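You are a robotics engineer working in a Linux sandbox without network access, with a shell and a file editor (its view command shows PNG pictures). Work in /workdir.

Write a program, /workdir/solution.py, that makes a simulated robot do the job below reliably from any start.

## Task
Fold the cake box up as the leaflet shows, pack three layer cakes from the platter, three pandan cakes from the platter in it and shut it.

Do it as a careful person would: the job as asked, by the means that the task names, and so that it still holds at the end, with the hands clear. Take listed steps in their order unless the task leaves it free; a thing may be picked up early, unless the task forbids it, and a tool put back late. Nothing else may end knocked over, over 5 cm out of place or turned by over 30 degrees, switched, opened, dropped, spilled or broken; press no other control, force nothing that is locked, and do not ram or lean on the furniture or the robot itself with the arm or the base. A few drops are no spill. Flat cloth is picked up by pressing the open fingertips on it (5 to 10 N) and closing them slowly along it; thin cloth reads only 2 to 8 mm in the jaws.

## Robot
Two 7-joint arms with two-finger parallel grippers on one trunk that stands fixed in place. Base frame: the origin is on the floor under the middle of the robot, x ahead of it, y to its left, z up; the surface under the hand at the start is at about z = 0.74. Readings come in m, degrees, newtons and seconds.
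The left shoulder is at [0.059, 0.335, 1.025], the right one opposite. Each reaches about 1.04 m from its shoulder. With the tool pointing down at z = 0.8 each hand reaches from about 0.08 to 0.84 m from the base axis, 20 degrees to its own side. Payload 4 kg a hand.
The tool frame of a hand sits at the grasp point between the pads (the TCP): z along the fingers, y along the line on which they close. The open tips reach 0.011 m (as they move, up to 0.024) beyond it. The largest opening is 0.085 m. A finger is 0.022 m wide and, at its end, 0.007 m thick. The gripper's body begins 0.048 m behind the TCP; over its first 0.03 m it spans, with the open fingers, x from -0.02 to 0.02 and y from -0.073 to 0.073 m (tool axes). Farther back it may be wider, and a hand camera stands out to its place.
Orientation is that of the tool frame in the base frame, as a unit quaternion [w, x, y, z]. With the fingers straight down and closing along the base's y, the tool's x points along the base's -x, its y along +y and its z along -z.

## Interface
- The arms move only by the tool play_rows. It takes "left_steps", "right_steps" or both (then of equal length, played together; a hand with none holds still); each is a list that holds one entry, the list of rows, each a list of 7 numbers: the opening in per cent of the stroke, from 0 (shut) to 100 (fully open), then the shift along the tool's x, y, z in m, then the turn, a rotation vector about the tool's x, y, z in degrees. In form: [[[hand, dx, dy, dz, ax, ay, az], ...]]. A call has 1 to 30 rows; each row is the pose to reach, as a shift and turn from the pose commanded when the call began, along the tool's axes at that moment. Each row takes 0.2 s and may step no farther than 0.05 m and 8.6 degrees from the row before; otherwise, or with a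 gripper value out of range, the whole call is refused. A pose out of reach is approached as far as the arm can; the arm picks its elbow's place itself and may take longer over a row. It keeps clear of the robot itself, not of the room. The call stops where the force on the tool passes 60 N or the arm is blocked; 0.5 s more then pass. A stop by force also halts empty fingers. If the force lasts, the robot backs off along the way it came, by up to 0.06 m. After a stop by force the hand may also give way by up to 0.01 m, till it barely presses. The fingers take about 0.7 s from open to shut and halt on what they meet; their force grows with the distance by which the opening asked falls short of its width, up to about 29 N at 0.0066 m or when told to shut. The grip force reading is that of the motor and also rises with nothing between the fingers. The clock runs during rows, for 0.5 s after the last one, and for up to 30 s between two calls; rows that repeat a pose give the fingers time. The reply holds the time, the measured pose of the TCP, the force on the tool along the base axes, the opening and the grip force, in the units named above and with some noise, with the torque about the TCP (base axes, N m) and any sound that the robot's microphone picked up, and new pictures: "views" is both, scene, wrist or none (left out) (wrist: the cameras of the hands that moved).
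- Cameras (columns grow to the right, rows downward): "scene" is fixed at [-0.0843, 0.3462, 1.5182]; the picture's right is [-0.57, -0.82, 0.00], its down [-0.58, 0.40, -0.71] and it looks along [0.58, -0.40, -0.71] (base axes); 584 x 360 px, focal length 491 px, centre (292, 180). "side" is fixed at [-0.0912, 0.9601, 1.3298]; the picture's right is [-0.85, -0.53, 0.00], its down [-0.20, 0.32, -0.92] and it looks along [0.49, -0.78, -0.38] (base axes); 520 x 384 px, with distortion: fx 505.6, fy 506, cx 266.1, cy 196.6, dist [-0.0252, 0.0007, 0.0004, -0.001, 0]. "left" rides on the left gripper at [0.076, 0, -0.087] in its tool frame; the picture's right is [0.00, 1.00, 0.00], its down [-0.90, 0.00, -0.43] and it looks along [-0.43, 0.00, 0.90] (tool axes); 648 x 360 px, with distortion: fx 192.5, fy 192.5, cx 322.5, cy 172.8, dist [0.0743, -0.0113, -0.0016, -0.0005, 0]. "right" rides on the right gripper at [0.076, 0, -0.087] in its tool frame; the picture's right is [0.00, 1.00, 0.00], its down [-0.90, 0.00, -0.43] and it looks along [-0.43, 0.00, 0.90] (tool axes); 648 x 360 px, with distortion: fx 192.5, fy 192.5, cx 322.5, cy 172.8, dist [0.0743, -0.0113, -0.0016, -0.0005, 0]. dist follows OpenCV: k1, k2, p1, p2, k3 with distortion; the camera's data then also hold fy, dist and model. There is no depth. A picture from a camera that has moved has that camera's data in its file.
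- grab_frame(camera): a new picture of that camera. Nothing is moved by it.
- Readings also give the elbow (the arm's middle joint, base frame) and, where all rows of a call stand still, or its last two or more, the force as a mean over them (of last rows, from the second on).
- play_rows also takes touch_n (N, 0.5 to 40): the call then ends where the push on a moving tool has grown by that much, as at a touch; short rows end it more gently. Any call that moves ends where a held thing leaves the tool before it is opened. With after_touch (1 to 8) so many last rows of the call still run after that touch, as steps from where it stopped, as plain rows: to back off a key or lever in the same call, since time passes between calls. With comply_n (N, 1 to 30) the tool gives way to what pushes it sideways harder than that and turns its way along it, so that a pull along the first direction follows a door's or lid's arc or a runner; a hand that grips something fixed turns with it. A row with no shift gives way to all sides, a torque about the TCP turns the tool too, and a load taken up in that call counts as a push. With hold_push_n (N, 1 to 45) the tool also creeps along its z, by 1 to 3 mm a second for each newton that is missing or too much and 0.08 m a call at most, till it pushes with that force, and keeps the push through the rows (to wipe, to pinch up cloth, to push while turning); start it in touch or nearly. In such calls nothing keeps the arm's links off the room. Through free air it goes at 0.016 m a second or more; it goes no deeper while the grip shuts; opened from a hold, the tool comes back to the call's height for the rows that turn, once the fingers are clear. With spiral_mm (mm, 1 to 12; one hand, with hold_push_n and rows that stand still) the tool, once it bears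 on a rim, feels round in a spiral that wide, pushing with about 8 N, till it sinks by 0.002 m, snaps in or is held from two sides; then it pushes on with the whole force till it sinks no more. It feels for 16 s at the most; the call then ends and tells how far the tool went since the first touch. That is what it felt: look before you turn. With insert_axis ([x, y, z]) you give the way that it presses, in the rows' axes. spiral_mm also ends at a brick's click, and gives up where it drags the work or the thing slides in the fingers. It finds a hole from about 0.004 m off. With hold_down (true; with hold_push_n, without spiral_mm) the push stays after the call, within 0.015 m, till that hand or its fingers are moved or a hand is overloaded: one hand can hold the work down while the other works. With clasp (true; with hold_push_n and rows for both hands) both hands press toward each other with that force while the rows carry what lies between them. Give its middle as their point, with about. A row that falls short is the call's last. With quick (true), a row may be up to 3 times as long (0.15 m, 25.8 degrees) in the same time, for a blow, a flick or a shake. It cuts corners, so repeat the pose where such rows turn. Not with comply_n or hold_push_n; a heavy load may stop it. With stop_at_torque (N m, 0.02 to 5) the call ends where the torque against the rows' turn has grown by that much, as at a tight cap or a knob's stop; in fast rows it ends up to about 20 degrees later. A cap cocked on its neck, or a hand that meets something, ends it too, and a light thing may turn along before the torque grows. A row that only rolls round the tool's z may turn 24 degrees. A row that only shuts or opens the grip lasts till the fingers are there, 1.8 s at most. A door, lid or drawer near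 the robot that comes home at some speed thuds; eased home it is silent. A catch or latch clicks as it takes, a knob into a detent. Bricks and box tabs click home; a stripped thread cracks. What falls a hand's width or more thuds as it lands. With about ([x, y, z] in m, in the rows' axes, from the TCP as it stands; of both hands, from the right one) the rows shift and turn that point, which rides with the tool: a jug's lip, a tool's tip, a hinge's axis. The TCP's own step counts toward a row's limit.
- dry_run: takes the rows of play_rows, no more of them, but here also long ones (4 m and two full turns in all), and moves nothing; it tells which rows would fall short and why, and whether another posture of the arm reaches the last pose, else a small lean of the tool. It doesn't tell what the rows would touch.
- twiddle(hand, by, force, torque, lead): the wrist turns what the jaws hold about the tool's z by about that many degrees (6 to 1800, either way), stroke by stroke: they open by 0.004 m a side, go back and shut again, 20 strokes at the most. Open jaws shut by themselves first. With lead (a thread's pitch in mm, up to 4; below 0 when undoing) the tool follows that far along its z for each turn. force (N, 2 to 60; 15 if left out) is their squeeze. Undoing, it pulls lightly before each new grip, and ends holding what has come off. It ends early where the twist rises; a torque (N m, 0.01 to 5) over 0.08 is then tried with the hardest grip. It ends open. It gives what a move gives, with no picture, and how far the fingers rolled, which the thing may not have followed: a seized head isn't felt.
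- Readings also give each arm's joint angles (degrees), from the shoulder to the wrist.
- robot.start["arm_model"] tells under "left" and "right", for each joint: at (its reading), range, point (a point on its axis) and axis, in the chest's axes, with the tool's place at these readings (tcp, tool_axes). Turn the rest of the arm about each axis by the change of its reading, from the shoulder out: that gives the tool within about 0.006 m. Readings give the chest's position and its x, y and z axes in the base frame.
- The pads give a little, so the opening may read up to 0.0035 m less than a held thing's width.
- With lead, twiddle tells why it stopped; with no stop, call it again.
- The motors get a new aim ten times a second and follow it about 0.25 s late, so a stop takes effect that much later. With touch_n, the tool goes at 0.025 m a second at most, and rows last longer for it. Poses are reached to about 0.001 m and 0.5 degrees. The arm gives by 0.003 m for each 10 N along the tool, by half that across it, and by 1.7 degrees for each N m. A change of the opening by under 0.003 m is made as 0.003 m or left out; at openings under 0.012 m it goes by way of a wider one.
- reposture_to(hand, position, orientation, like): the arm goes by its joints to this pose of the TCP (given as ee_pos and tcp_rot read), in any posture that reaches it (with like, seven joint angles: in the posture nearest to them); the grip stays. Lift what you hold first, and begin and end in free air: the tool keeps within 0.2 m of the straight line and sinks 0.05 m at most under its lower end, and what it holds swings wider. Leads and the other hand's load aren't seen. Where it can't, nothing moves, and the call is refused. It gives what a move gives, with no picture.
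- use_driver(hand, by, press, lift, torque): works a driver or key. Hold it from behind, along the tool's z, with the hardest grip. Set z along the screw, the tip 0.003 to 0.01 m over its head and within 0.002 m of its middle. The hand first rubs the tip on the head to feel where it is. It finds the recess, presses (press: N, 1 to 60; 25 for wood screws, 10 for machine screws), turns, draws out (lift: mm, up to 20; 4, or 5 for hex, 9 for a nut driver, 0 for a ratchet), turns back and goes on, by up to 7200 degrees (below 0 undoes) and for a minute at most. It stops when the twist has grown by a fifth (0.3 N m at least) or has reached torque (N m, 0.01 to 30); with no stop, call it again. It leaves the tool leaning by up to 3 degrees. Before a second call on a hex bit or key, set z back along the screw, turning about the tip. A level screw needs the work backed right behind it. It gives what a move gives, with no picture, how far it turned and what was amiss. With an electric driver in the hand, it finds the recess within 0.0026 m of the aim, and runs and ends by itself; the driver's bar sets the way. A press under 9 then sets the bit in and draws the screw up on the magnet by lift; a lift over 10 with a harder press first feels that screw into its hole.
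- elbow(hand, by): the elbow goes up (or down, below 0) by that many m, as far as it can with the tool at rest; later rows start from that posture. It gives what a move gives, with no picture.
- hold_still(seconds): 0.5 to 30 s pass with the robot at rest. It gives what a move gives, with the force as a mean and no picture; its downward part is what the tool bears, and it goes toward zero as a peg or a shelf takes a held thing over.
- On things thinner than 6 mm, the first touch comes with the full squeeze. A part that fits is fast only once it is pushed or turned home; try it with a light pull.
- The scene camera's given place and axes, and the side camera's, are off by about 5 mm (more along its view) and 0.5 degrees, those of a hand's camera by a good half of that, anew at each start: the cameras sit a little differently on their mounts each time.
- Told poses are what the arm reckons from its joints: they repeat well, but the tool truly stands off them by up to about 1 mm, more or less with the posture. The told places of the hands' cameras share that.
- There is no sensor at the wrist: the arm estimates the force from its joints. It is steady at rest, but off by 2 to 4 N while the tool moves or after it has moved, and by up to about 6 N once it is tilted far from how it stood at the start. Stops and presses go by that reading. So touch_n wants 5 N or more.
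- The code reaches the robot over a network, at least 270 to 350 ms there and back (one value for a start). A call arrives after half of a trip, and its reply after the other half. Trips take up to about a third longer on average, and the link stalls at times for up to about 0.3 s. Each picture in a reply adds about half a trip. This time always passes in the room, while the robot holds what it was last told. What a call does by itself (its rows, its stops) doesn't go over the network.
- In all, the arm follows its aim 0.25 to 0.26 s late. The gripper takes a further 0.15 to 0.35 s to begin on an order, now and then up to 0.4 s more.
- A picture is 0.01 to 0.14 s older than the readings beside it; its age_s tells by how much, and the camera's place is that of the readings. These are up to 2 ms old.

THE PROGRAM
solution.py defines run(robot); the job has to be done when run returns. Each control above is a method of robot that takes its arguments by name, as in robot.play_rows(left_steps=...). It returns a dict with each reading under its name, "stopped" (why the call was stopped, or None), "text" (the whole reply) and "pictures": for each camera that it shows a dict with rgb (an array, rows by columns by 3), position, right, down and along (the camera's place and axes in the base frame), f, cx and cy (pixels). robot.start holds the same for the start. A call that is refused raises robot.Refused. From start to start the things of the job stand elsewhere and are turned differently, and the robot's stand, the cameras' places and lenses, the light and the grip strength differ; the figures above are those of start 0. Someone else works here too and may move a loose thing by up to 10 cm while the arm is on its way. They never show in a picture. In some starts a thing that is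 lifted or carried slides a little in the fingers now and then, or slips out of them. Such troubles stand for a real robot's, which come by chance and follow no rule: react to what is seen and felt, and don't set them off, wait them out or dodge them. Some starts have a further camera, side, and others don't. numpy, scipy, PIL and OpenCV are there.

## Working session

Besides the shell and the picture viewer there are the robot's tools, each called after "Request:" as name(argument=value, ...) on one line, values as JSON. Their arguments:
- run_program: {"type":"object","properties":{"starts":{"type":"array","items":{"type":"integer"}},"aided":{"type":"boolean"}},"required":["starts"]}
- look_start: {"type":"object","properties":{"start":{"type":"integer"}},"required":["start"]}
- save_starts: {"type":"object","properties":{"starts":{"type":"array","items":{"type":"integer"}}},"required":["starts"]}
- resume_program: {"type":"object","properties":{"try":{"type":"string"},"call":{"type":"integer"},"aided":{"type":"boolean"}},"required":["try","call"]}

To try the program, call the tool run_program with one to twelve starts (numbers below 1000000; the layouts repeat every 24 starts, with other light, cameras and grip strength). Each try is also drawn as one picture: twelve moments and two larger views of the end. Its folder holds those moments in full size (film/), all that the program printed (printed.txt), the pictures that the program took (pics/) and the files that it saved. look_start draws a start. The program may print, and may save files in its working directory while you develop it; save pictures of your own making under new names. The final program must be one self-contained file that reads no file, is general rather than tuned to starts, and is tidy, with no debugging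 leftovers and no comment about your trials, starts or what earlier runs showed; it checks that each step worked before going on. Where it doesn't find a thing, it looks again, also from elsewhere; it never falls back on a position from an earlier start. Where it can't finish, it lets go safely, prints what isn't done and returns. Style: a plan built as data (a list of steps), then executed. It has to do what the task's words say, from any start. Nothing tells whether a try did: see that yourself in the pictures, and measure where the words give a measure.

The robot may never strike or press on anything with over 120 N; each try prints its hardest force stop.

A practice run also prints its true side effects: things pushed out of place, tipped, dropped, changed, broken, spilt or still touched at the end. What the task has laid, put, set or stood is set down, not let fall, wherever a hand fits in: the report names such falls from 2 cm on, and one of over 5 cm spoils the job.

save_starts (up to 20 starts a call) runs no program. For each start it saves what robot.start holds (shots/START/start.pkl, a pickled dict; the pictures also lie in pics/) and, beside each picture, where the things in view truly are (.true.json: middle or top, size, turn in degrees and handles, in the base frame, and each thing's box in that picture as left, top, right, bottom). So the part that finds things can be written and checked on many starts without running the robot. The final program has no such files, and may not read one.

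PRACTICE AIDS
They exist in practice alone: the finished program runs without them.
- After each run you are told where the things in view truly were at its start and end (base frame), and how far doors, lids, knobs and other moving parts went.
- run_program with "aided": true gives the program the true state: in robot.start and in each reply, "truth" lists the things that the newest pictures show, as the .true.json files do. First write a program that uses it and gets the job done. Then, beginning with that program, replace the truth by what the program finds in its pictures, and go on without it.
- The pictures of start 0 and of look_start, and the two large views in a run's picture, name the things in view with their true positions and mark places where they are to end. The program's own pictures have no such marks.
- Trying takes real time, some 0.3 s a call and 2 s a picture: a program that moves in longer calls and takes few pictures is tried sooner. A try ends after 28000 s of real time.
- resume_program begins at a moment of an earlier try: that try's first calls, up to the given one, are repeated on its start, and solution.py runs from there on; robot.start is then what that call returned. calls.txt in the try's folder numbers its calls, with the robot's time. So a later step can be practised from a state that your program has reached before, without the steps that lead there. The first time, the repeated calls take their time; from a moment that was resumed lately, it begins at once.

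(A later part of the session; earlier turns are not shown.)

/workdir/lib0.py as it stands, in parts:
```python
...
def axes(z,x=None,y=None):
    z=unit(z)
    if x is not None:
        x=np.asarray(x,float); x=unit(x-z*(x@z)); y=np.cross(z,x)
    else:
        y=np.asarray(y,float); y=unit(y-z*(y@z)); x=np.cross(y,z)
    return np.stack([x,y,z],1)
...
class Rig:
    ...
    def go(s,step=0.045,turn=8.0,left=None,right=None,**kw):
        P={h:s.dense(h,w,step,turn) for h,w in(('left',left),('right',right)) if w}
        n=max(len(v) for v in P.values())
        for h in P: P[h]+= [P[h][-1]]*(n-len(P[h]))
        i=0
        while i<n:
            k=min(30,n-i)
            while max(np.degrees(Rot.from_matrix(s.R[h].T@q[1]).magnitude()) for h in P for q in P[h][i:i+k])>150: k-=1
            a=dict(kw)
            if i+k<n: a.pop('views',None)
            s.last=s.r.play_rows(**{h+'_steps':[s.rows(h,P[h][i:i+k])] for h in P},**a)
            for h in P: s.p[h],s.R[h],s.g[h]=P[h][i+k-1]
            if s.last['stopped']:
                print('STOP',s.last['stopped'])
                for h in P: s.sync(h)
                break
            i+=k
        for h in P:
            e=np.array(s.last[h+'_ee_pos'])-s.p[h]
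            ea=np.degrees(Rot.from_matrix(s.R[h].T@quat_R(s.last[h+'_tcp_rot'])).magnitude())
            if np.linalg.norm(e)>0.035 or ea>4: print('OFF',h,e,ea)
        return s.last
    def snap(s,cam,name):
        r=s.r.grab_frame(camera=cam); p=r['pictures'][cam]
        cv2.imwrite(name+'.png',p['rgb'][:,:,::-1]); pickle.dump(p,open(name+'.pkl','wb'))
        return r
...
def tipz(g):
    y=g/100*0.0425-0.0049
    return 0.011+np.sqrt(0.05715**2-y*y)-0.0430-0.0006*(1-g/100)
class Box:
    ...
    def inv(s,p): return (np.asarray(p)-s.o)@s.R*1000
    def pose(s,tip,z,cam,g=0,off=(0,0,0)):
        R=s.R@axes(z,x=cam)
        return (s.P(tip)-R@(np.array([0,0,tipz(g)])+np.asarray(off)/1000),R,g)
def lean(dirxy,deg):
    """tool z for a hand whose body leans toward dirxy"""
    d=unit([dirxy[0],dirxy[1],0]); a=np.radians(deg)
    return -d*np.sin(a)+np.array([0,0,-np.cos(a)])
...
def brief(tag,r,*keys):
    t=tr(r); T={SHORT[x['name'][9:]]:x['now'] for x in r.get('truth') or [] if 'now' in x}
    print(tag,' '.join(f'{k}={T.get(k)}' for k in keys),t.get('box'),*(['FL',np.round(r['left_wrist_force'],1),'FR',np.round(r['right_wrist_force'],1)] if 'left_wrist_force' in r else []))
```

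```bash
cd /workdir; cat > e1.py <<'E'
def run(robot):
    g=Rig(robot)
    B=Box(0.507,-0.184,-158.7)
    zl=lean([-0.1,-1],35)
    V=lambda x,z: B.pose([x,208,z],[0,0,-1],[1,0,0],g=40,off=(-11,0,0))
    L=lambda x,z: B.pose([x,180,z],zl,[0,1,0])
    g.go(left=[L(-20,80)],right=[V(150,100)])
    r=g.go(left=[L(-20,20)],right=[V(138,10)])
    r=g.go(left=[L(-20,-25)],right=[V(134,0)],step=0.004,views='both'); brief('hold',r,'RW','LID')
    print(r['text'])
    tip=lambda r: B.inv(np.array(r["right_ee_pos"]))-[11,0,tipz(40)*1000]
    d=26
    r=g.go(left=[L(-20+d/2,-25)],right=[V(128-d/2-2,-0.5)],step=0.002); brief(f'd{d} {tip(r)}',r,'RW','LID')
    A=lambda t,d: V(87.3+41*np.cos(np.radians(t))-d,41*np.sin(np.radians(t)))
    r=g.go(right=[A(t,15) for t in (6,10,14,18,24,30)],step=0.001); brief(f'30 {tip(r)}',r,'RW','LID')
    r=g.go(right=[A(t,15-(t-30)/3) for t in (35,40,45)],left=[L(-17,-25)],step=0.002); brief(f'45 {tip(r)}',r,'RW')
    C=lambda t,rad=28: V(85+rad*np.cos(np.radians(t))+1.5*np.sin(np.radians(t)),max(1.5+rad*np.sin(np.radians(t))-1.5*np.cos(np.radians(t)),0))
    for th,zz,w in ((160,None,0),(160,None,20),(160,None,0),(170,4,0),(170,-4,0),(170,-15,10)):
        r=g.go(right=[V(110,22)]+[C(b) for b in np.arange(70,th+1,10)]+([V(58,zz)] if zz else []),step=0.006); brief(f'th{th} {tip(r)}',r,'RW')
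        if w: r=robot.hold_still(seconds=w); brief('wait',r,'RW')
        r=g.go(right=[C(b) for b in np.arange(th,59,-10)]+[V(120,20)],step=0.006); brief('rel',r,'RW')
    g.snap('scene','s'); g.snap('left','l')
E
cat lib0.py e1.py > solution.py
```

```text
(no output)
```

Request:
run_program(starts=[0], aided=true)

```text
start 0: the program ran to its end; ended at 104 s after 23 calls; force stops 0; side effects: cake box lid is still touched; picture: runs/016_start0/film.png
truly, at the start (base frame, m): cake box middle [0.507, -0.184, 0.741], turned -159.0 degrees; layer cake middle [0.502, 0.212, 0.755], turned -82.0 degrees; cake box inside top [0.507, -0.185, 0.743], turned -159.0 degrees; layer cake middle [0.363, 0.197, 0.755], turned -80.0 degrees; layer cake middle [0.433, 0.204, 0.755], turned -89.0 degrees; pandan cake middle [0.37, 0.127, 0.755], turned -84.0 degrees; pandan cake middle [0.51, 0.142, 0.755], turned 16.0 degrees; pandan cake middle [0.44, 0.135, 0.755], turned -34.0 degrees; platter middle [0.436, 0.171, 0.746], turned -84.0 degrees; cake box front wall middle [0.47, -0.089, 0.741], turned to -0.0 degrees (shut 90.0, open 0.0); cake box right front ear middle [0.362, -0.13, 0.741], turned to -0.0 degrees (shut 90.0, open 0.0); cake box wall top middle [0.46, -0.064, 0.741], turned to -0.0 degrees (shut 90.0, open 0.0); cake box right side middle [0.399, -0.226, 0.741], turned to 0.0 degrees (shut 90.0, open 0.0); cake box inner wall middle [0.45, -0.038, 0.741], turned to 0.0 degrees (shut 90.0, open 0.0); cake box left front ear middle [0.578, -0.046, 0.741], turned to -0.0 degrees (shut 90.0, open 0.0); cake box back wall middle [0.544, -0.278, 0.741], turned to -0.0 degrees (shut 90.0, open 0.0)
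truly, at the end (base frame, m): cake box middle [0.521, -0.186, 0.742], turned -158.0 degrees; layer cake middle [0.502, 0.212, 0.755], turned -82.0 degrees; cake box inside top [0.521, -0.188, 0.743], turned -158.0 degrees; layer cake middle [0.363, 0.197, 0.755], turned -80.0 degrees; layer cake middle [0.433, 0.204, 0.755], turned -89.0 degrees; pandan cake middle [0.37, 0.127, 0.755], turned -84.0 degrees; pandan cake middle [0.51, 0.142, 0.755], turned 16.0 degrees; pandan cake middle [0.44, 0.135, 0.755], turned -34.0 degrees; cake box right lid wing middle [0.497, -0.412, 0.742], turned to 0.1 degrees (shut 90.0, open 0.0); cake box lid middle [0.594, -0.37, 0.741], turned to 0.0 degrees (shut 90.0, open 0.0); cake box back wall middle [0.558, -0.28, 0.742], turned to -0.0 degrees (shut 90.0, open 0.0); cake box left lid wing middle [0.693, -0.333, 0.742], turned to 0.1 degrees (shut 90.0, open 0.0); cake box right back ear middle [0.45, -0.323, 0.742], turned to 0.0 degrees (shut 90.0, open 0.0); cake box lid flap middle [0.627, -0.455, 0.742], turned to 0.1 degrees (shut 90.0, open 0.0); cake box left back ear middle [0.666, -0.237, 0.742], turned to -0.0 degrees (shut 90.0, open 0.0); cake box left side middle [0.629, -0.143, 0.742], turned to 0.0 degrees (shut 90.0, open 0.0)
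truly, parts that move: cake box front wall turns from 90 (shut) to 0 (open) degrees: -0 at the start, -0 to -0 on the way, -0 at the end; cake box right front ear turns from 90 (shut) to 0 (open) degrees: -0 at the start, -0 to -0 on the way, -0 at the end; cake box wall top turns from 90 (shut) to 0 (open) degrees: -0 at the start, -0 to -0 on the way, -0 at the end; cake box right side turns from 90 (shut) to 0 (open) degrees: 0 at the start, 0 to 0 on the way, 0 at the end; cake box inner wall turns from 90 (shut) to 0 (open) degrees: 0 at the start, 0 to 0 on the way, 0 at the end; cake box left front ear turns from 90 (shut) to 0 (open) degrees: -0 at the start, -0 to -0 on the way, -0 at the end; cake box back wall turns from 90 (shut) to 0 (open) degrees: -0 at the start, -0 to -0 on the way, -0 at the end; cake box lid turns from 90 (shut) to 0 (open) degrees: 0 at the start, 0 to 0 on the way, 0 at the end
.001, -0.184, 0.983, 0.002]
right_wrist_force: [-0.6, -0.7, 0.2]
right_ft_torque: [0.08, -0.19, 0.04]
right_width: 0.0336
right_gripper_force: 0.0
right_joint angles: [-49.7, 53.5, -54.4, 114.0, 61.3, 47.8, 160.3]
right_elbow: [0.271, -0.5911, 1.279]
left joints allow a turn about the tool's z of: [160.0, -230.0]
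right joints allow a turn about the tool's z of: [360.0, -20.0]
chest position: [-0.001, 0.0004, 1.0248]
chest axes: [[1.0, 0.0, 0.0007], [0.0, 1.0, -0.0005], [-0.0007, 0.0005, 1.0]]
STOP stopped in row 11 (left hand): the arm was blocked; the commanded pose is now the measured one
d26 [124.2068 208.3158   0.5056] RW=0.0 LID=0.0 (0.512, -0.19, 0.742, -159.0, 0) FL [-0.2  1.9  1.7] FR [-2.4 -0.3  3.2]
30 [107.5339 207.947   20.3056] RW=1.4 LID=0.0 (0.52, -0.186, 0.742, -158.0, 0) FL [1.4 1.5 2.9] FR [ 0.4 -1.2 -1.3]
STOP stopped in row 18 (left hand): the arm was blocked; the commanded pose is now the measured one
45 [106.1774 208.0466  28.4056] RW=1.4 (0.521, -0.186, 0.742, -158.0, 0) FL [0.7 1.8 2.5] FR [ 0.1 -0.8 -0.8]
th160 [ 59.2556 207.4502  12.0056] RW=1.4 (0.521, -0.186, 0.742, -158.0, 0) FL [1.  1.5 2.9] FR [ 0.8 -0.6 -0.9]
rel RW=1.4 (0.521, -0.186, 0.742, -158.0, 0) FL [1.1 1.7 2.6] FR [-0.1 -1.4 -0.9]
th160 [ 59.4167 208.1387  12.2056] RW=1.4 (0.521, -0.186, 0.742, -158.0, 0) FL [1.1 1.3 2.6] FR [-0.5 -0.6 -0.4]
wait RW=1.3 (0.521, -0.186, 0.742, -158.0, 0) FL [1.2 1.3 2.6] FR [-0.5 -0.7 -0.3]
rel RW=1.3 (0.521, -0.186, 0.742, -158.0, 0) FL [1.4 1.3 2.6] FR [ 0.  -0.6 -0.4]
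th160 [ 59.1941 208.1182  12.5056] RW=1.3 (0.521, -0.186, 0.742, -158.0, 0) FL [1.3 1.1 2.7] FR [-0.3 -0.5  0.5]
rel RW=1.3 (0.521, -0.186, 0.742, -158.0, 0) FL [1.1 1.  3. ] FR [-0.4  0.7 -0.9]
th170 [ 58.4124 208.3156   3.5056] RW=1.3 (0.521, -0.186, 0.742, -158.0, 0) FL [1.2 1.  2.8] FR [ 0.3 -0.8 -0.6]
rel RW=1.3 (0.521, -0.186, 0.742, -158.0, 0) FL [1.2 0.8 2.5] FR [ 0.6 -0.9 -1. ]
th170 [ 57.5423 208.0109   3.0056] RW=0.2 (0.521, -0.186, 0.742, -158.0, 0) FL [1.8 0.1 2.3] FR [-2.2 -1.3 14.1]
rel RW=0.1 (0.521, -0.186, 0.742, -158.0, 0) FL [1.  0.5 2.9] FR [-0.2  0.3  0.3]
th170 [ 57.3149 208.5289   2.4056] RW=0.1 (0.521, -0.186, 0.742, -158.0, 0) FL [ 2.  -1.   2.1] FR [-8.  -0.8 34.2]
wait RW=0.1 (0.521, -0.186, 0.742, -158.0, 0) FL [ 1.9 -0.4  1.9] FR [-7.1 -1.2 34.6]
STOP stopped in row 6 (right hand): the held thing left the tool; the commanded pose is now the measured one
rel RW=0.1 (0.521, -0.186, 0.742, -158.0, 0) FL [ 1.9 -0.4  1.3] FR [ 0.8 -0.3  0. ]
```

```bash
cd /workdir; head -14 runs/016_start0/printed.txt
```

```text
hold RW=0.0 LID=0.0 (0.511, -0.189, 0.742, -159.0, 0) FL [-6.1  9.6 29. ] FR [-0.6 -0.7  0.2]
clock: 8.5
left_ee_pos: [0.591, -0.336, 0.7682]
left_tcp_rot: [0.201, 0.788, -0.529, 0.242]
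left_wrist_force: [-6.1, 9.6, 29.0]
left_ft_torque: [-0.22, 0.01, -0.12]
left_width: 0.0
left_gripper_force: 18.9
left_joint angles: [44.0, 72.6, -4.5, 43.1, -23.4, 33.9, 39.7]
left_elbow: [0.3519, 0.055, 1.1509]
right_ee_pos: [0.4471, -0.4305, 0.7642]
right_tcp_rot: [0.001, -0.184, 0.983, 0.002]
right_wrist_force: [-0.6, -0.7, 0.2]
right_ft_torque: [0.08, -0.19, 0.04]
```

View /workdir/runs/016_start0/s.png

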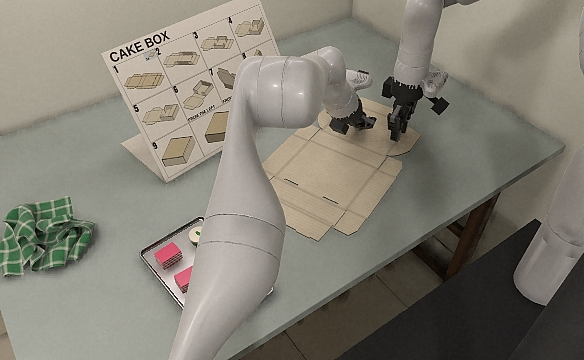

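```bash
cd /workdir; python3 - <<'E'
s=open('e1.py').read()
s=s.replace("""    r=g.go(left=[L(-20,-25)],right=[V(134,0)],step=0.004,views='both'); brief('hold',r,'RW','LID')
    print(r['text'])
""","""    r=g.go(left=[L(-20,10)],right=[V(134,0)],step=0.004,views='both')
    r=g.go(left=[L(-20,10)]*10,hold_push_n=40,hold_down=True); brief('hold',r,'RW','LID')
    print(r['text'][:400])
""").replace("left=[L(-20+d/2,-25)],right=[V(128-d/2-2,-0.5)]","right=[V(128-d-2,-0.5)]").replace("A(t,15)","A(t,28)").replace("A(t,15-(t-30)/3) for t in (35,40,45)],left=[L(-17,-25)]","A(t,28-(t-30)) for t in (35,40,45)]").replace("lean([-0.1,-1],35)","lean([-0.1,-1],28)")
open('e1.py','w').write(s)
E
cat lib0.py e1.py > solution.py
```

```text
(no output)
```

Request:
run_program(starts=[0], aided=true)

```text
start 0: the program ran to its end; ended at 103 s after 23 calls; force stops 0; side effects: cake box lid is still touched; picture: runs/017_start0/film.png
truly, at the start (base frame, m): cake box middle [0.507, -0.184, 0.741], turned -159.0 degrees; layer cake middle [0.502, 0.212, 0.755], turned -82.0 degrees; cake box inside top [0.507, -0.185, 0.743], turned -159.0 degrees; layer cake middle [0.363, 0.197, 0.755], turned -80.0 degrees; layer cake middle [0.433, 0.204, 0.755], turned -89.0 degrees; pandan cake middle [0.37, 0.127, 0.755], turned -84.0 degrees; pandan cake middle [0.51, 0.142, 0.755], turned 16.0 degrees; pandan cake middle [0.44, 0.135, 0.755], turned -34.0 degrees; platter middle [0.436, 0.171, 0.746], turned -84.0 degrees; cake box front wall middle [0.47, -0.089, 0.741], turned to -0.0 degrees (shut 90.0, open 0.0); cake box right front ear middle [0.362, -0.13, 0.741], turned to -0.0 degrees (shut 90.0, open 0.0); cake box wall top middle [0.46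, -0.064, 0.741], turned to -0.0 degrees (shut 90.0, open 0.0); cake box right side middle [0.399, -0.226, 0.741], turned to 0.0 degrees (shut 90.0, open 0.0); cake box inner wall middle [0.45, -0.038, 0.741], turned to 0.0 degrees (shut 90.0, open 0.0); cake box left front ear middle [0.578, -0.046, 0.741], turned to -0.0 degrees (shut 90.0, open 0.0); cake box back wall middle [0.544, -0.278, 0.741], turned to -0.0 degrees (shut 90.0, open 0.0)
truly, at the end (base frame, m): cake box middle [0.534, -0.201, 0.742], turned -157.0 degrees; layer cake middle [0.502, 0.212, 0.755], turned -82.0 degrees; cake box inside top [0.535, -0.203, 0.743], turned -157.0 degrees; layer cake middle [0.363, 0.197, 0.755], turned -80.0 degrees; layer cake middle [0.433, 0.204, 0.755], turned -89.0 degrees; pandan cake middle [0.37, 0.127, 0.755], turned -84.0 degrees; pandan cake middle [0.51, 0.142, 0.755], turned 16.0 degrees; pandan cake middle [0.44, 0.135, 0.755], turned -34.0 degrees; cake box lid middle [0.613, -0.382, 0.741], turned to 0.0 degrees (shut 90.0, open 0.0); cake box right lid wing middle [0.517, -0.427, 0.742], turned to 0.0 degrees (shut 90.0, open 0.0); cake box back wall middle [0.575, -0.294, 0.742], turned to -0.1 degrees (shut 90.0, open 0.0); cake box right back ear middle [0.468, -0.34, 0.742], turned to 0.0 degrees (shut 90.0, open 0.0); cake box left lid wing middle [0.711, -0.343, 0.742], turned to 0.2 degrees (shut 90.0, open 0.0); cake box lid flap middle [0.649, -0.466, 0.742], turned to 0.1 degrees (shut 90.0, open 0.0); cake box left back ear middle [0.681, -0.248, 0.742], turned to 0.0 degrees (shut 90.0, open 0.0); cake box right side middle [0.428, -0.248, 0.742], turned to 0.0 degrees (shut 90.0, open 0.0)
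truly, parts that move: cake box front wall turns from 90 (shut) to 0 (open) degrees: -0 at the start, -0 to -0 on the way, -0 at the end; cake box right front ear turns from 90 (shut) to 0 (open) degrees: -0 at the start, -0 to -0 on the way, -0 at the end; cake box wall top turns from 90 (shut) to 0 (open) degrees: -0 at the start, -0 to -0 on the way, -0 at the end; cake box right side turns from 90 (shut) to 0 (open) degrees: 0 at the start, 0 to 0 on the way, 0 at the end; cake box inner wall turns from 90 (shut) to 0 (open) degrees: 0 at the start, 0 to 0 on the way, 0 at the end; cake box left front ear turns from 90 (shut) to 0 (open) degrees: -0 at the start, -0 to -0 on the way, -0 at the end; cake box back wall turns from 90 (shut) to 0 (open) degrees: -0 at the start, -0.1 to -0 on the way, -0.1 at the end; cake box lid turns from 90 (shut) to 0 (open) degrees: 0 at the start, 0 to 0.1 on the way, 0 at the end
STOP stopped in row 10 (left hand): the arm was blocked; the commanded pose is now the measured one
hold RW=0.1 LID=0.0 (0.528, -0.206, 0.741, -158.0, 0) FL [-1.5 -1.8 -0.3] FR [-0.1 -0.7 -0.3]
clock: 11.5
left_ee_pos: [0.6143, -0.3543, 0.7695]
left_tcp_rot: [0.157, 0.8, -0.54, 0.21]
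left_wrist_force: [-1.5, -1.8, -0.3]
left_mean force: [-2.29, 4.38, 23.87]
left_ft_torque: [-0.07, -0.28, 0.1]
left_width: 0.0
left_gripper_force: 21.8
left_joint angles: [46.8, 88.5, -0.6, 1.6, -12.8, 62.3, 24.6]
left_elbow: [0.352, 0.027, 1.0362]
right_ee_pos: [0.4471, -0.4311, 0.7636]
right_tcp_rot: [0.00
d26 [102.1964 208.8474   0.2056] RW=-0.0 LID=0.0 (0.533, -0.202, 0.742, -157.0, 0) FL [ 0.1 -0.2  1.4] FR [-4.7 -2.2  3.7]
30 [ 94.9733 208.7656  20.3056] RW=1.3 LID=0.0 (0.534, -0.201, 0.742, -157.0, 0) FL [-0.2 -0.5  1.2] FR [ 0.8 -0.5 -1. ]
45 [103.7234 208.3594  28.8056] RW=1.3 (0.534, -0.201, 0.742, -157.0, 0) FL [-0.4 -0.1  1.2] FR [ 0.  -0.1 -0.2]
th160 [ 59.4167 208.1387  12.1056] RW=1.3 (0.534, -0.201, 0.742, -157.0, 0) FL [-0.5 -0.7  1.5] FR [-0.3  0.2 -1. ]
rel RW=1.3 (0.534, -0.201, 0.742, -157.0, 0) FL [-0.3 -0.5  1. ] FR [ 0.4 -0.2 -0.6]
th160 [ 59.2462 208.5272  12.8056] RW=1.3 (0.534, -0.201, 0.742, -157.0, 0) FL [-0.3 -1.1  0.8] FR [-0.6 -1.5  0.6]
wait RW=1.3 (0.534, -0.201, 0.742, -157.0, 0) FL [-0.6 -0.8  1.4] FR [-0.8 -1.5  0.9]
rel RW=1.3 (0.534, -0.201, 0.742, -157.0, 0) FL [-0.6 -0.9  1.1] FR [-0.3  0.2 -1.2]
th160 [ 58.5419 208.3725  11.9056] RW=1.3 (0.534, -0.201, 0.742, -157.0, 0) FL [-0.5 -0.9  1.4] FR [-0.9 -0.5 -0.3]
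rel RW=1.3 (0.534, -0.201, 0.742, -157.0, 0) FL [-0.6 -0.6  1.3] FR [ 0.6  0.7 -0.5]
th170 [ 58.0808 208.0156   4.1056] RW=1.3 (0.534, -0.201, 0.742, -157.0, 0) FL [-0.5 -1.1  1.4] FR [ 0.3 -0.4  0.8]
rel RW=1.3 (0.534, -0.201, 0.742, -157.0, 0) FL [-0.5 -0.9  1.4] FR [ 0.1 -0.2 -0.3]
th170 [ 58.0602 208.2383   3.0056] RW=0.0 (0.534, -0.201, 0.742, -157.0, 0) FL [ 0.3 -1.6  0.8] FR [-5.  -1.5 15.8]
rel RW=0.0 (0.534, -0.201, 0.742, -157.0, 0) FL [-0.4 -0.9  1.5] FR [-0.6 -0.5 -1. ]
th170 [ 57.7602 208.5699   2.3056] RW=0.0 (0.534, -0.201, 0.742, -157.0, 0) FL [ 0.2 -1.4  0.1] FR [-10.4  -2.8  36.5]
wait RW=0.0 (0.534, -0.201, 0.742, -157.0, 0) FL [ 0. -1.  0.] FR [-10.3  -2.8  36.7]
STOP stopped in row 5 (right hand): the held thing left the tool; the commanded pose is now the measured one
rel RW=0.0 (0.534, -0.201, 0.742, -157.0, 0) FL [-0.9 -1.   0.8] FR [-0.2 -0.1 -0.7]
```

```bash
cd /workdir; python3 - <<'E'
s=open('lib0.py').read()
s=s.replace("""            if s.last['stopped']:
""","""            pickle.dump(dict(cmd={h:(s.p[h],s.R[h]) for h in s.p},r={k:v for k,v in s.last.items() if k!='pictures'}),open('log.pkl','ab'))
            if s.last['stopped']:
""")
open('lib0.py','w').write(s)
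E
cat > e1.py <<'E'
def run(robot):
    g=Rig(robot)
    B=Box(0.507,-0.184,-158.7)
    zl=lean([0,1],25)
    V=lambda y,z: B.pose([0,y,z],[0,0,-1],[1,0,0],g=0,off=(0,-7,0))
    print(V(0,0)[1][:,1]@B.R)
    H=lambda y,z: B.pose([0,y,z],zl,[1,0,0])
    g.go(right=[H(-80,80)],left=[V(-190,100)])
    r=g.go(right=[H(-80,20)],left=[V(-188,10)])
    r=g.go(right=[H(-80,-5)],left=[V(-184,0)],step=0.004)
    r=g.go(right=[H(-80,-15)],left=[V(-184,0)],step=0.004,views='both'); K=('FW','TOP','IW'); brief('hold',r,*K)
    tip=lambda r: B.inv(np.array(r["left_ee_pos"]))-[0,-7,tipz(0)*1000]
    d=26
    r=g.go(right=[H(-80-d/2,-15)],left=[V(-178+d/2+2,-0.5)],step=0.002); brief(f'd{d} {tip(r)}',r,*K)
    A=lambda t,d: V(-126-52*np.cos(np.radians(t))+d,52*np.sin(np.radians(t)))
    r=g.go(left=[A(t,15) for t in (6,10,14,18)],step=0.001); brief(f'18 {tip(r)}',r,*K)
    r=g.go(left=[A(t,15) for t in (24,30)],step=0.001); brief(f'30 {tip(r)}',r,*K)
    r=g.go(left=[A(t,15-(t-30)/3) for t in (35,40,45)],right=[H(-83,-15)],step=0.002); brief(f'45 {tip(r)}',r,*K)
    C=lambda t,rad=42: V(-125-rad*np.cos(np.radians(t))-1.5*np.sin(np.radians(t)),max(1.5+rad*np.sin(np.radians(t))-1.5*np.cos(np.radians(t)),0))
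    for th in (60,75,90,105,120):
        r=g.go(left=[C(th)],step=0.006); brief(f'th{th} {tip(r)}',r,*K)
    r=g.go(right=[H(-80,12),H(-20,12),H(-20,-8)],step=0.01); brief(f'moved',r,*K)
    for th in (135,150,165):
        r=g.go(left=[C(th,38)],step=0.006); brief(f'th{th} {tip(r)}',r,*K)
    for z in (8,2,-5):
        r=g.go(left=[V(-88,z)],step=0.006); brief(f'z{z} {tip(r)}',r,*K)
    back=lambda: g.go(left=[C(b,38) for b in np.arange(165,59,-15)]+[V(-170,30)],step=0.006)
    r=back(); brief('rel',r,*K)
    r=g.go(left=[C(b,38) for b in np.arange(60,166,15)]+[V(-88,-5)],step=0.006); brief('again',r,*K)
    r=robot.hold_still(seconds=25); brief('wait',r,*K)
    r=back(); brief('rel',r,*K)
    g.snap('scene','s'); g.snap('left','l')
E
cat lib0.py e1.py > solution.py; python3 -c "
exec(open('lib0.py').read())
print(axes([0,0,-1],x=[1,0,0]))"
```

```text
[[ 1.  0.  0.]
 [ 0. -1.  0.]
 [ 0.  0. -1.]]
```

Request:
run_program(starts=[0], aided=true)

```text
start 0: the program ran to its end; ended at 81 s after 26 calls; force stops 0; side effects: cake box is still touched; picture: runs/018_start0/film.png
truly, at the start (base frame, m): cake box middle [0.507, -0.184, 0.741], turned -159.0 degrees; layer cake middle [0.502, 0.212, 0.755], turned -82.0 degrees; cake box inside top [0.507, -0.185, 0.743], turned -159.0 degrees; layer cake middle [0.363, 0.197, 0.755], turned -80.0 degrees; layer cake middle [0.433, 0.204, 0.755], turned -89.0 degrees; pandan cake middle [0.37, 0.127, 0.755], turned -84.0 degrees; pandan cake middle [0.51, 0.142, 0.755], turned 16.0 degrees; pandan cake middle [0.44, 0.135, 0.755], turned -34.0 degrees; platter middle [0.436, 0.171, 0.746], turned -84.0 degrees; cake box front wall middle [0.47, -0.089, 0.741], turned to -0.0 degrees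 (shut 90.0, open 0.0); cake box right front ear middle [0.362, -0.13, 0.741], turned to -0.0 degrees (shut 90.0, open 0.0); cake box wall top middle [0.46, -0.064, 0.741], turned to -0.0 degrees (shut 90.0, open 0.0); cake box right side middle [0.399, -0.226, 0.741], turned to 0.0 degrees (shut 90.0, open 0.0); cake box inner wall middle [0.45, -0.038, 0.741], turned to 0.0 degrees (shut 90.0, open 0.0); cake box left front ear middle [0.578, -0.046, 0.741], turned to -0.0 degrees (shut 90.0, open 0.0); cake box back wall middle [0.544, -0.278, 0.741], turned to -0.0 degrees (shut 90.0, open 0.0)
truly, at the end (base frame, m): cake box middle [0.515, -0.196, 0.741], turned -160.0 degrees; layer cake middle [0.502, 0.212, 0.755], turned -82.0 degrees; cake box inside top [0.515, -0.197, 0.743], turned -160.0 degrees; layer cake middle [0.363, 0.197, 0.755], turned -80.0 degrees; layer cake middle [0.433, 0.204, 0.755], turned -89.0 degrees; pandan cake middle [0.37, 0.127, 0.755], turned -84.0 degrees; pandan cake middle [0.51, 0.142, 0.755], turned 16.0 degrees; pandan cake middle [0.44, 0.135, 0.755], turned -34.0 degrees; cake box inner wall middle [0.46, -0.049, 0.742], turned to 0.0 degrees (shut 90.0, open 0.0); cake box wall top middle [0.47, -0.075, 0.742], turned to 0.6 degrees (shut 90.0, open 0.0); cake box front wall middle [0.479, -0.101, 0.741], turned to -0.0 degrees (shut 90.0, open 0.0); cake box right side middle [0.406, -0.236, 0.742], turned to 0.0 degrees (shut 90.0, open 0.0); cake box left side middle [0.624, -0.155, 0.742], turned to 0.0 degrees (shut 90.0, open 0.0); cake box back wall middle [0.55, -0.291, 0.741], turned to 0.0 degrees (shut 90.0, open 0.0); cake box right front ear middle [0.37, -0.14, 0.742], turned to 0.1 degrees (shut 90.0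, open 0.0); cake box left front ear middle [0.588, -0.059, 0.742], turned to 0.1 degrees (shut 90.0, open 0.0)
truly, parts that move: cake box front wall turns from 90 (shut) to 0 (open) degrees: -0 at the start, -0 to 0.1 on the way, -0 at the end; cake box right front ear turns from 90 (shut) to 0 (open) degrees: -0 at the start, -0 to 0.1 on the way, 0.1 at the end; cake box wall top turns from 90 (shut) to 0 (open) degrees: -0 at the start, -0 to 0.6 on the way, 0.6 at the end; cake box right side turns from 90 (shut) to 0 (open) degrees: 0 at the start, 0 to 0 on the way, 0 at the end; cake box inner wall turns from 90 (shut) to 0 (open) degrees: 0 at the start, 0 to 0 on the way, 0 at the end; cake box left front ear turns from 90 (shut) to 0 (open) degrees: -0 at the start, -0 to 0.1 on the way, 0.1 at the end; cake box back wall turns from 90 (shut) to 0 (open) degrees: -0 at the start, -0.2 to -0 on the way, 0 at the end; cake box left side turns from 90 (shut) to 0 (open) degrees: 0 at the start, 0 to 0 on the way, 0 at the end
4]
d26 [   0.1169 -163.381     2.6604] FW=0.1 TOP=-0.0 IW=0.0 (0.508, -0.181, 0.742, -159.0, 0) FL [0.  5.1 5.4] FR [ -1.8 -19.1  40.2]
18 [  -0.0204 -160.4295   16.0604] FW=0.1 TOP=-0.0 IW=0.0 (0.508, -0.177, 0.742, -159.0, 0) FL [ 1.   0.7 -1.9] FR [  0.1 -13.6  37.7]
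30 [   0.1236 -155.6557   26.8604] FW=0.1 TOP=-0.0 IW=0.0 (0.508, -0.177, 0.742, -159.0, 0) FL [-1.4  4.7 -0.9] FR [  0.4 -13.3  37.2]
45 [   0.4158 -152.979    37.4604] FW=0.1 TOP=-0.0 IW=0.0 (0.508, -0.176, 0.742, -159.0, 0) FL [ 1.1  1.4 -1.9] FR [-2.8  1.2 35.4]
th60 [  -0.004  -147.4488   37.8604] FW=0.1 TOP=-0.0 IW=0.0 (0.508, -0.176, 0.742, -159.0, 0) FL [ 1.7  1.9 -0.8] FR [-3.   1.  35.8]
th75 [  -0.4285 -141.38     41.1604] FW=0.1 TOP=-0.0 IW=0.0 (0.508, -0.176, 0.742, -159.0, 0) FL [-1.4  7.6 -1.1] FR [-1.7 -0.9 34.8]
th90 [  -1.1325 -135.2023   42.7604] FW=0.1 TOP=-0.0 IW=0.0 (0.509, -0.178, 0.742, -159.0, 0) FL [-6.  16.4  1.8] FR [ 0.3 -4.3 33.3]
th105 [  -1.9596 -127.6886   42.8604] FW=0.1 TOP=-0.0 IW=0.0 (0.511, -0.182, 0.742, -159.0, 0) FL [-9.7 24.9  7.9] FR [  2.6 -10.3  31.2]
th120 [  -2.8184 -120.8065   42.6604] FW=0.1 TOP=-0.0 IW=0.0 (0.513, -0.185, 0.742, -159.0, 0) FL [-13.7  33.5  13.3] FR [  6.2 -16.9  28.6]
moved FW=0.1 TOP=-0.0 IW=0.0 (0.514, -0.196, 0.741, -160.0, 0) FL [1.  1.8 1.7] FR [-5.4 -3.4 23.7]
th135 [  0.1262 -98.6636  29.8604] FW=0.1 TOP=-0.0 IW=0.0 (0.514, -0.196, 0.741, -160.0, 0) FL [0.2 2.2 0.8] FR [-5.5 -3.5 24.1]
th150 [  0.1359 -93.4081  21.7604] FW=0.1 TOP=-0.0 IW=0.0 (0.514, -0.196, 0.741, -160.0, 0) FL [ 1.3  2.3 -0.3] FR [-5.2 -3.5 24.1]
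th165 [ -0.3882 -88.6959  20.0604] FW=0.1 TOP=-0.0 IW=0.0 (0.514, -0.196, 0.741, -160.0, 0) FL [-4.2  9.4  9.5] FR [-4.8 -4.4 22.3]
z8 [  0.4457 -88.4843   6.6604] FW=0.1 TOP=-0.0 IW=0.0 (0.514, -0.196, 0.741, -160.0, 0) FL [ 1.6  1.8 -1. ] FR [-5.9 -4.3 23.4]
z2 [ -0.5177 -88.7527   2.8604] FW=-0.0 TOP=0.0 IW=0.0 (0.514, -0.196, 0.741, -160.0, 0) FL [1.3 3.1 0.8] FR [-5.7 -4.3 23.8]
z-5 [ -0.5177 -88.7527   2.5604] FW=-0.0 TOP=0.0 IW=0.0 (0.514, -0.196, 0.741, -160.0, 0) FL [-2.5  7.6 11.2] FR [-5.4 -4.1 23.1]
rel FW=0.0 TOP=0.1 IW=0.0 (0.514, -0.196, 0.741, -160.0, 0) FL [ 1.8  0.9 -0.2] FR [-5.6 -3.7 24. ]
again FW=-0.0 TOP=0.6 IW=0.0 (0.514, -0.196, 0.741, -160.0, 0) FL [-4.8  5.9 15.7] FR [-4.4 -3.9 23. ]
wait FW=-0.0 TOP=0.6 IW=0.0 (0.515, -0.196, 0.741, -160.0, 0) FL [-4.4  7.9 12.4] FR [-2.4 -5.5 22.4]
rel FW=-0.0 TOP=0.6 IW=0.0 (0.515, -0.196, 0.741, -160.0, 0) FL [2.3 0.1 0.3] FR [-3.8 -3.3 24. ]
```

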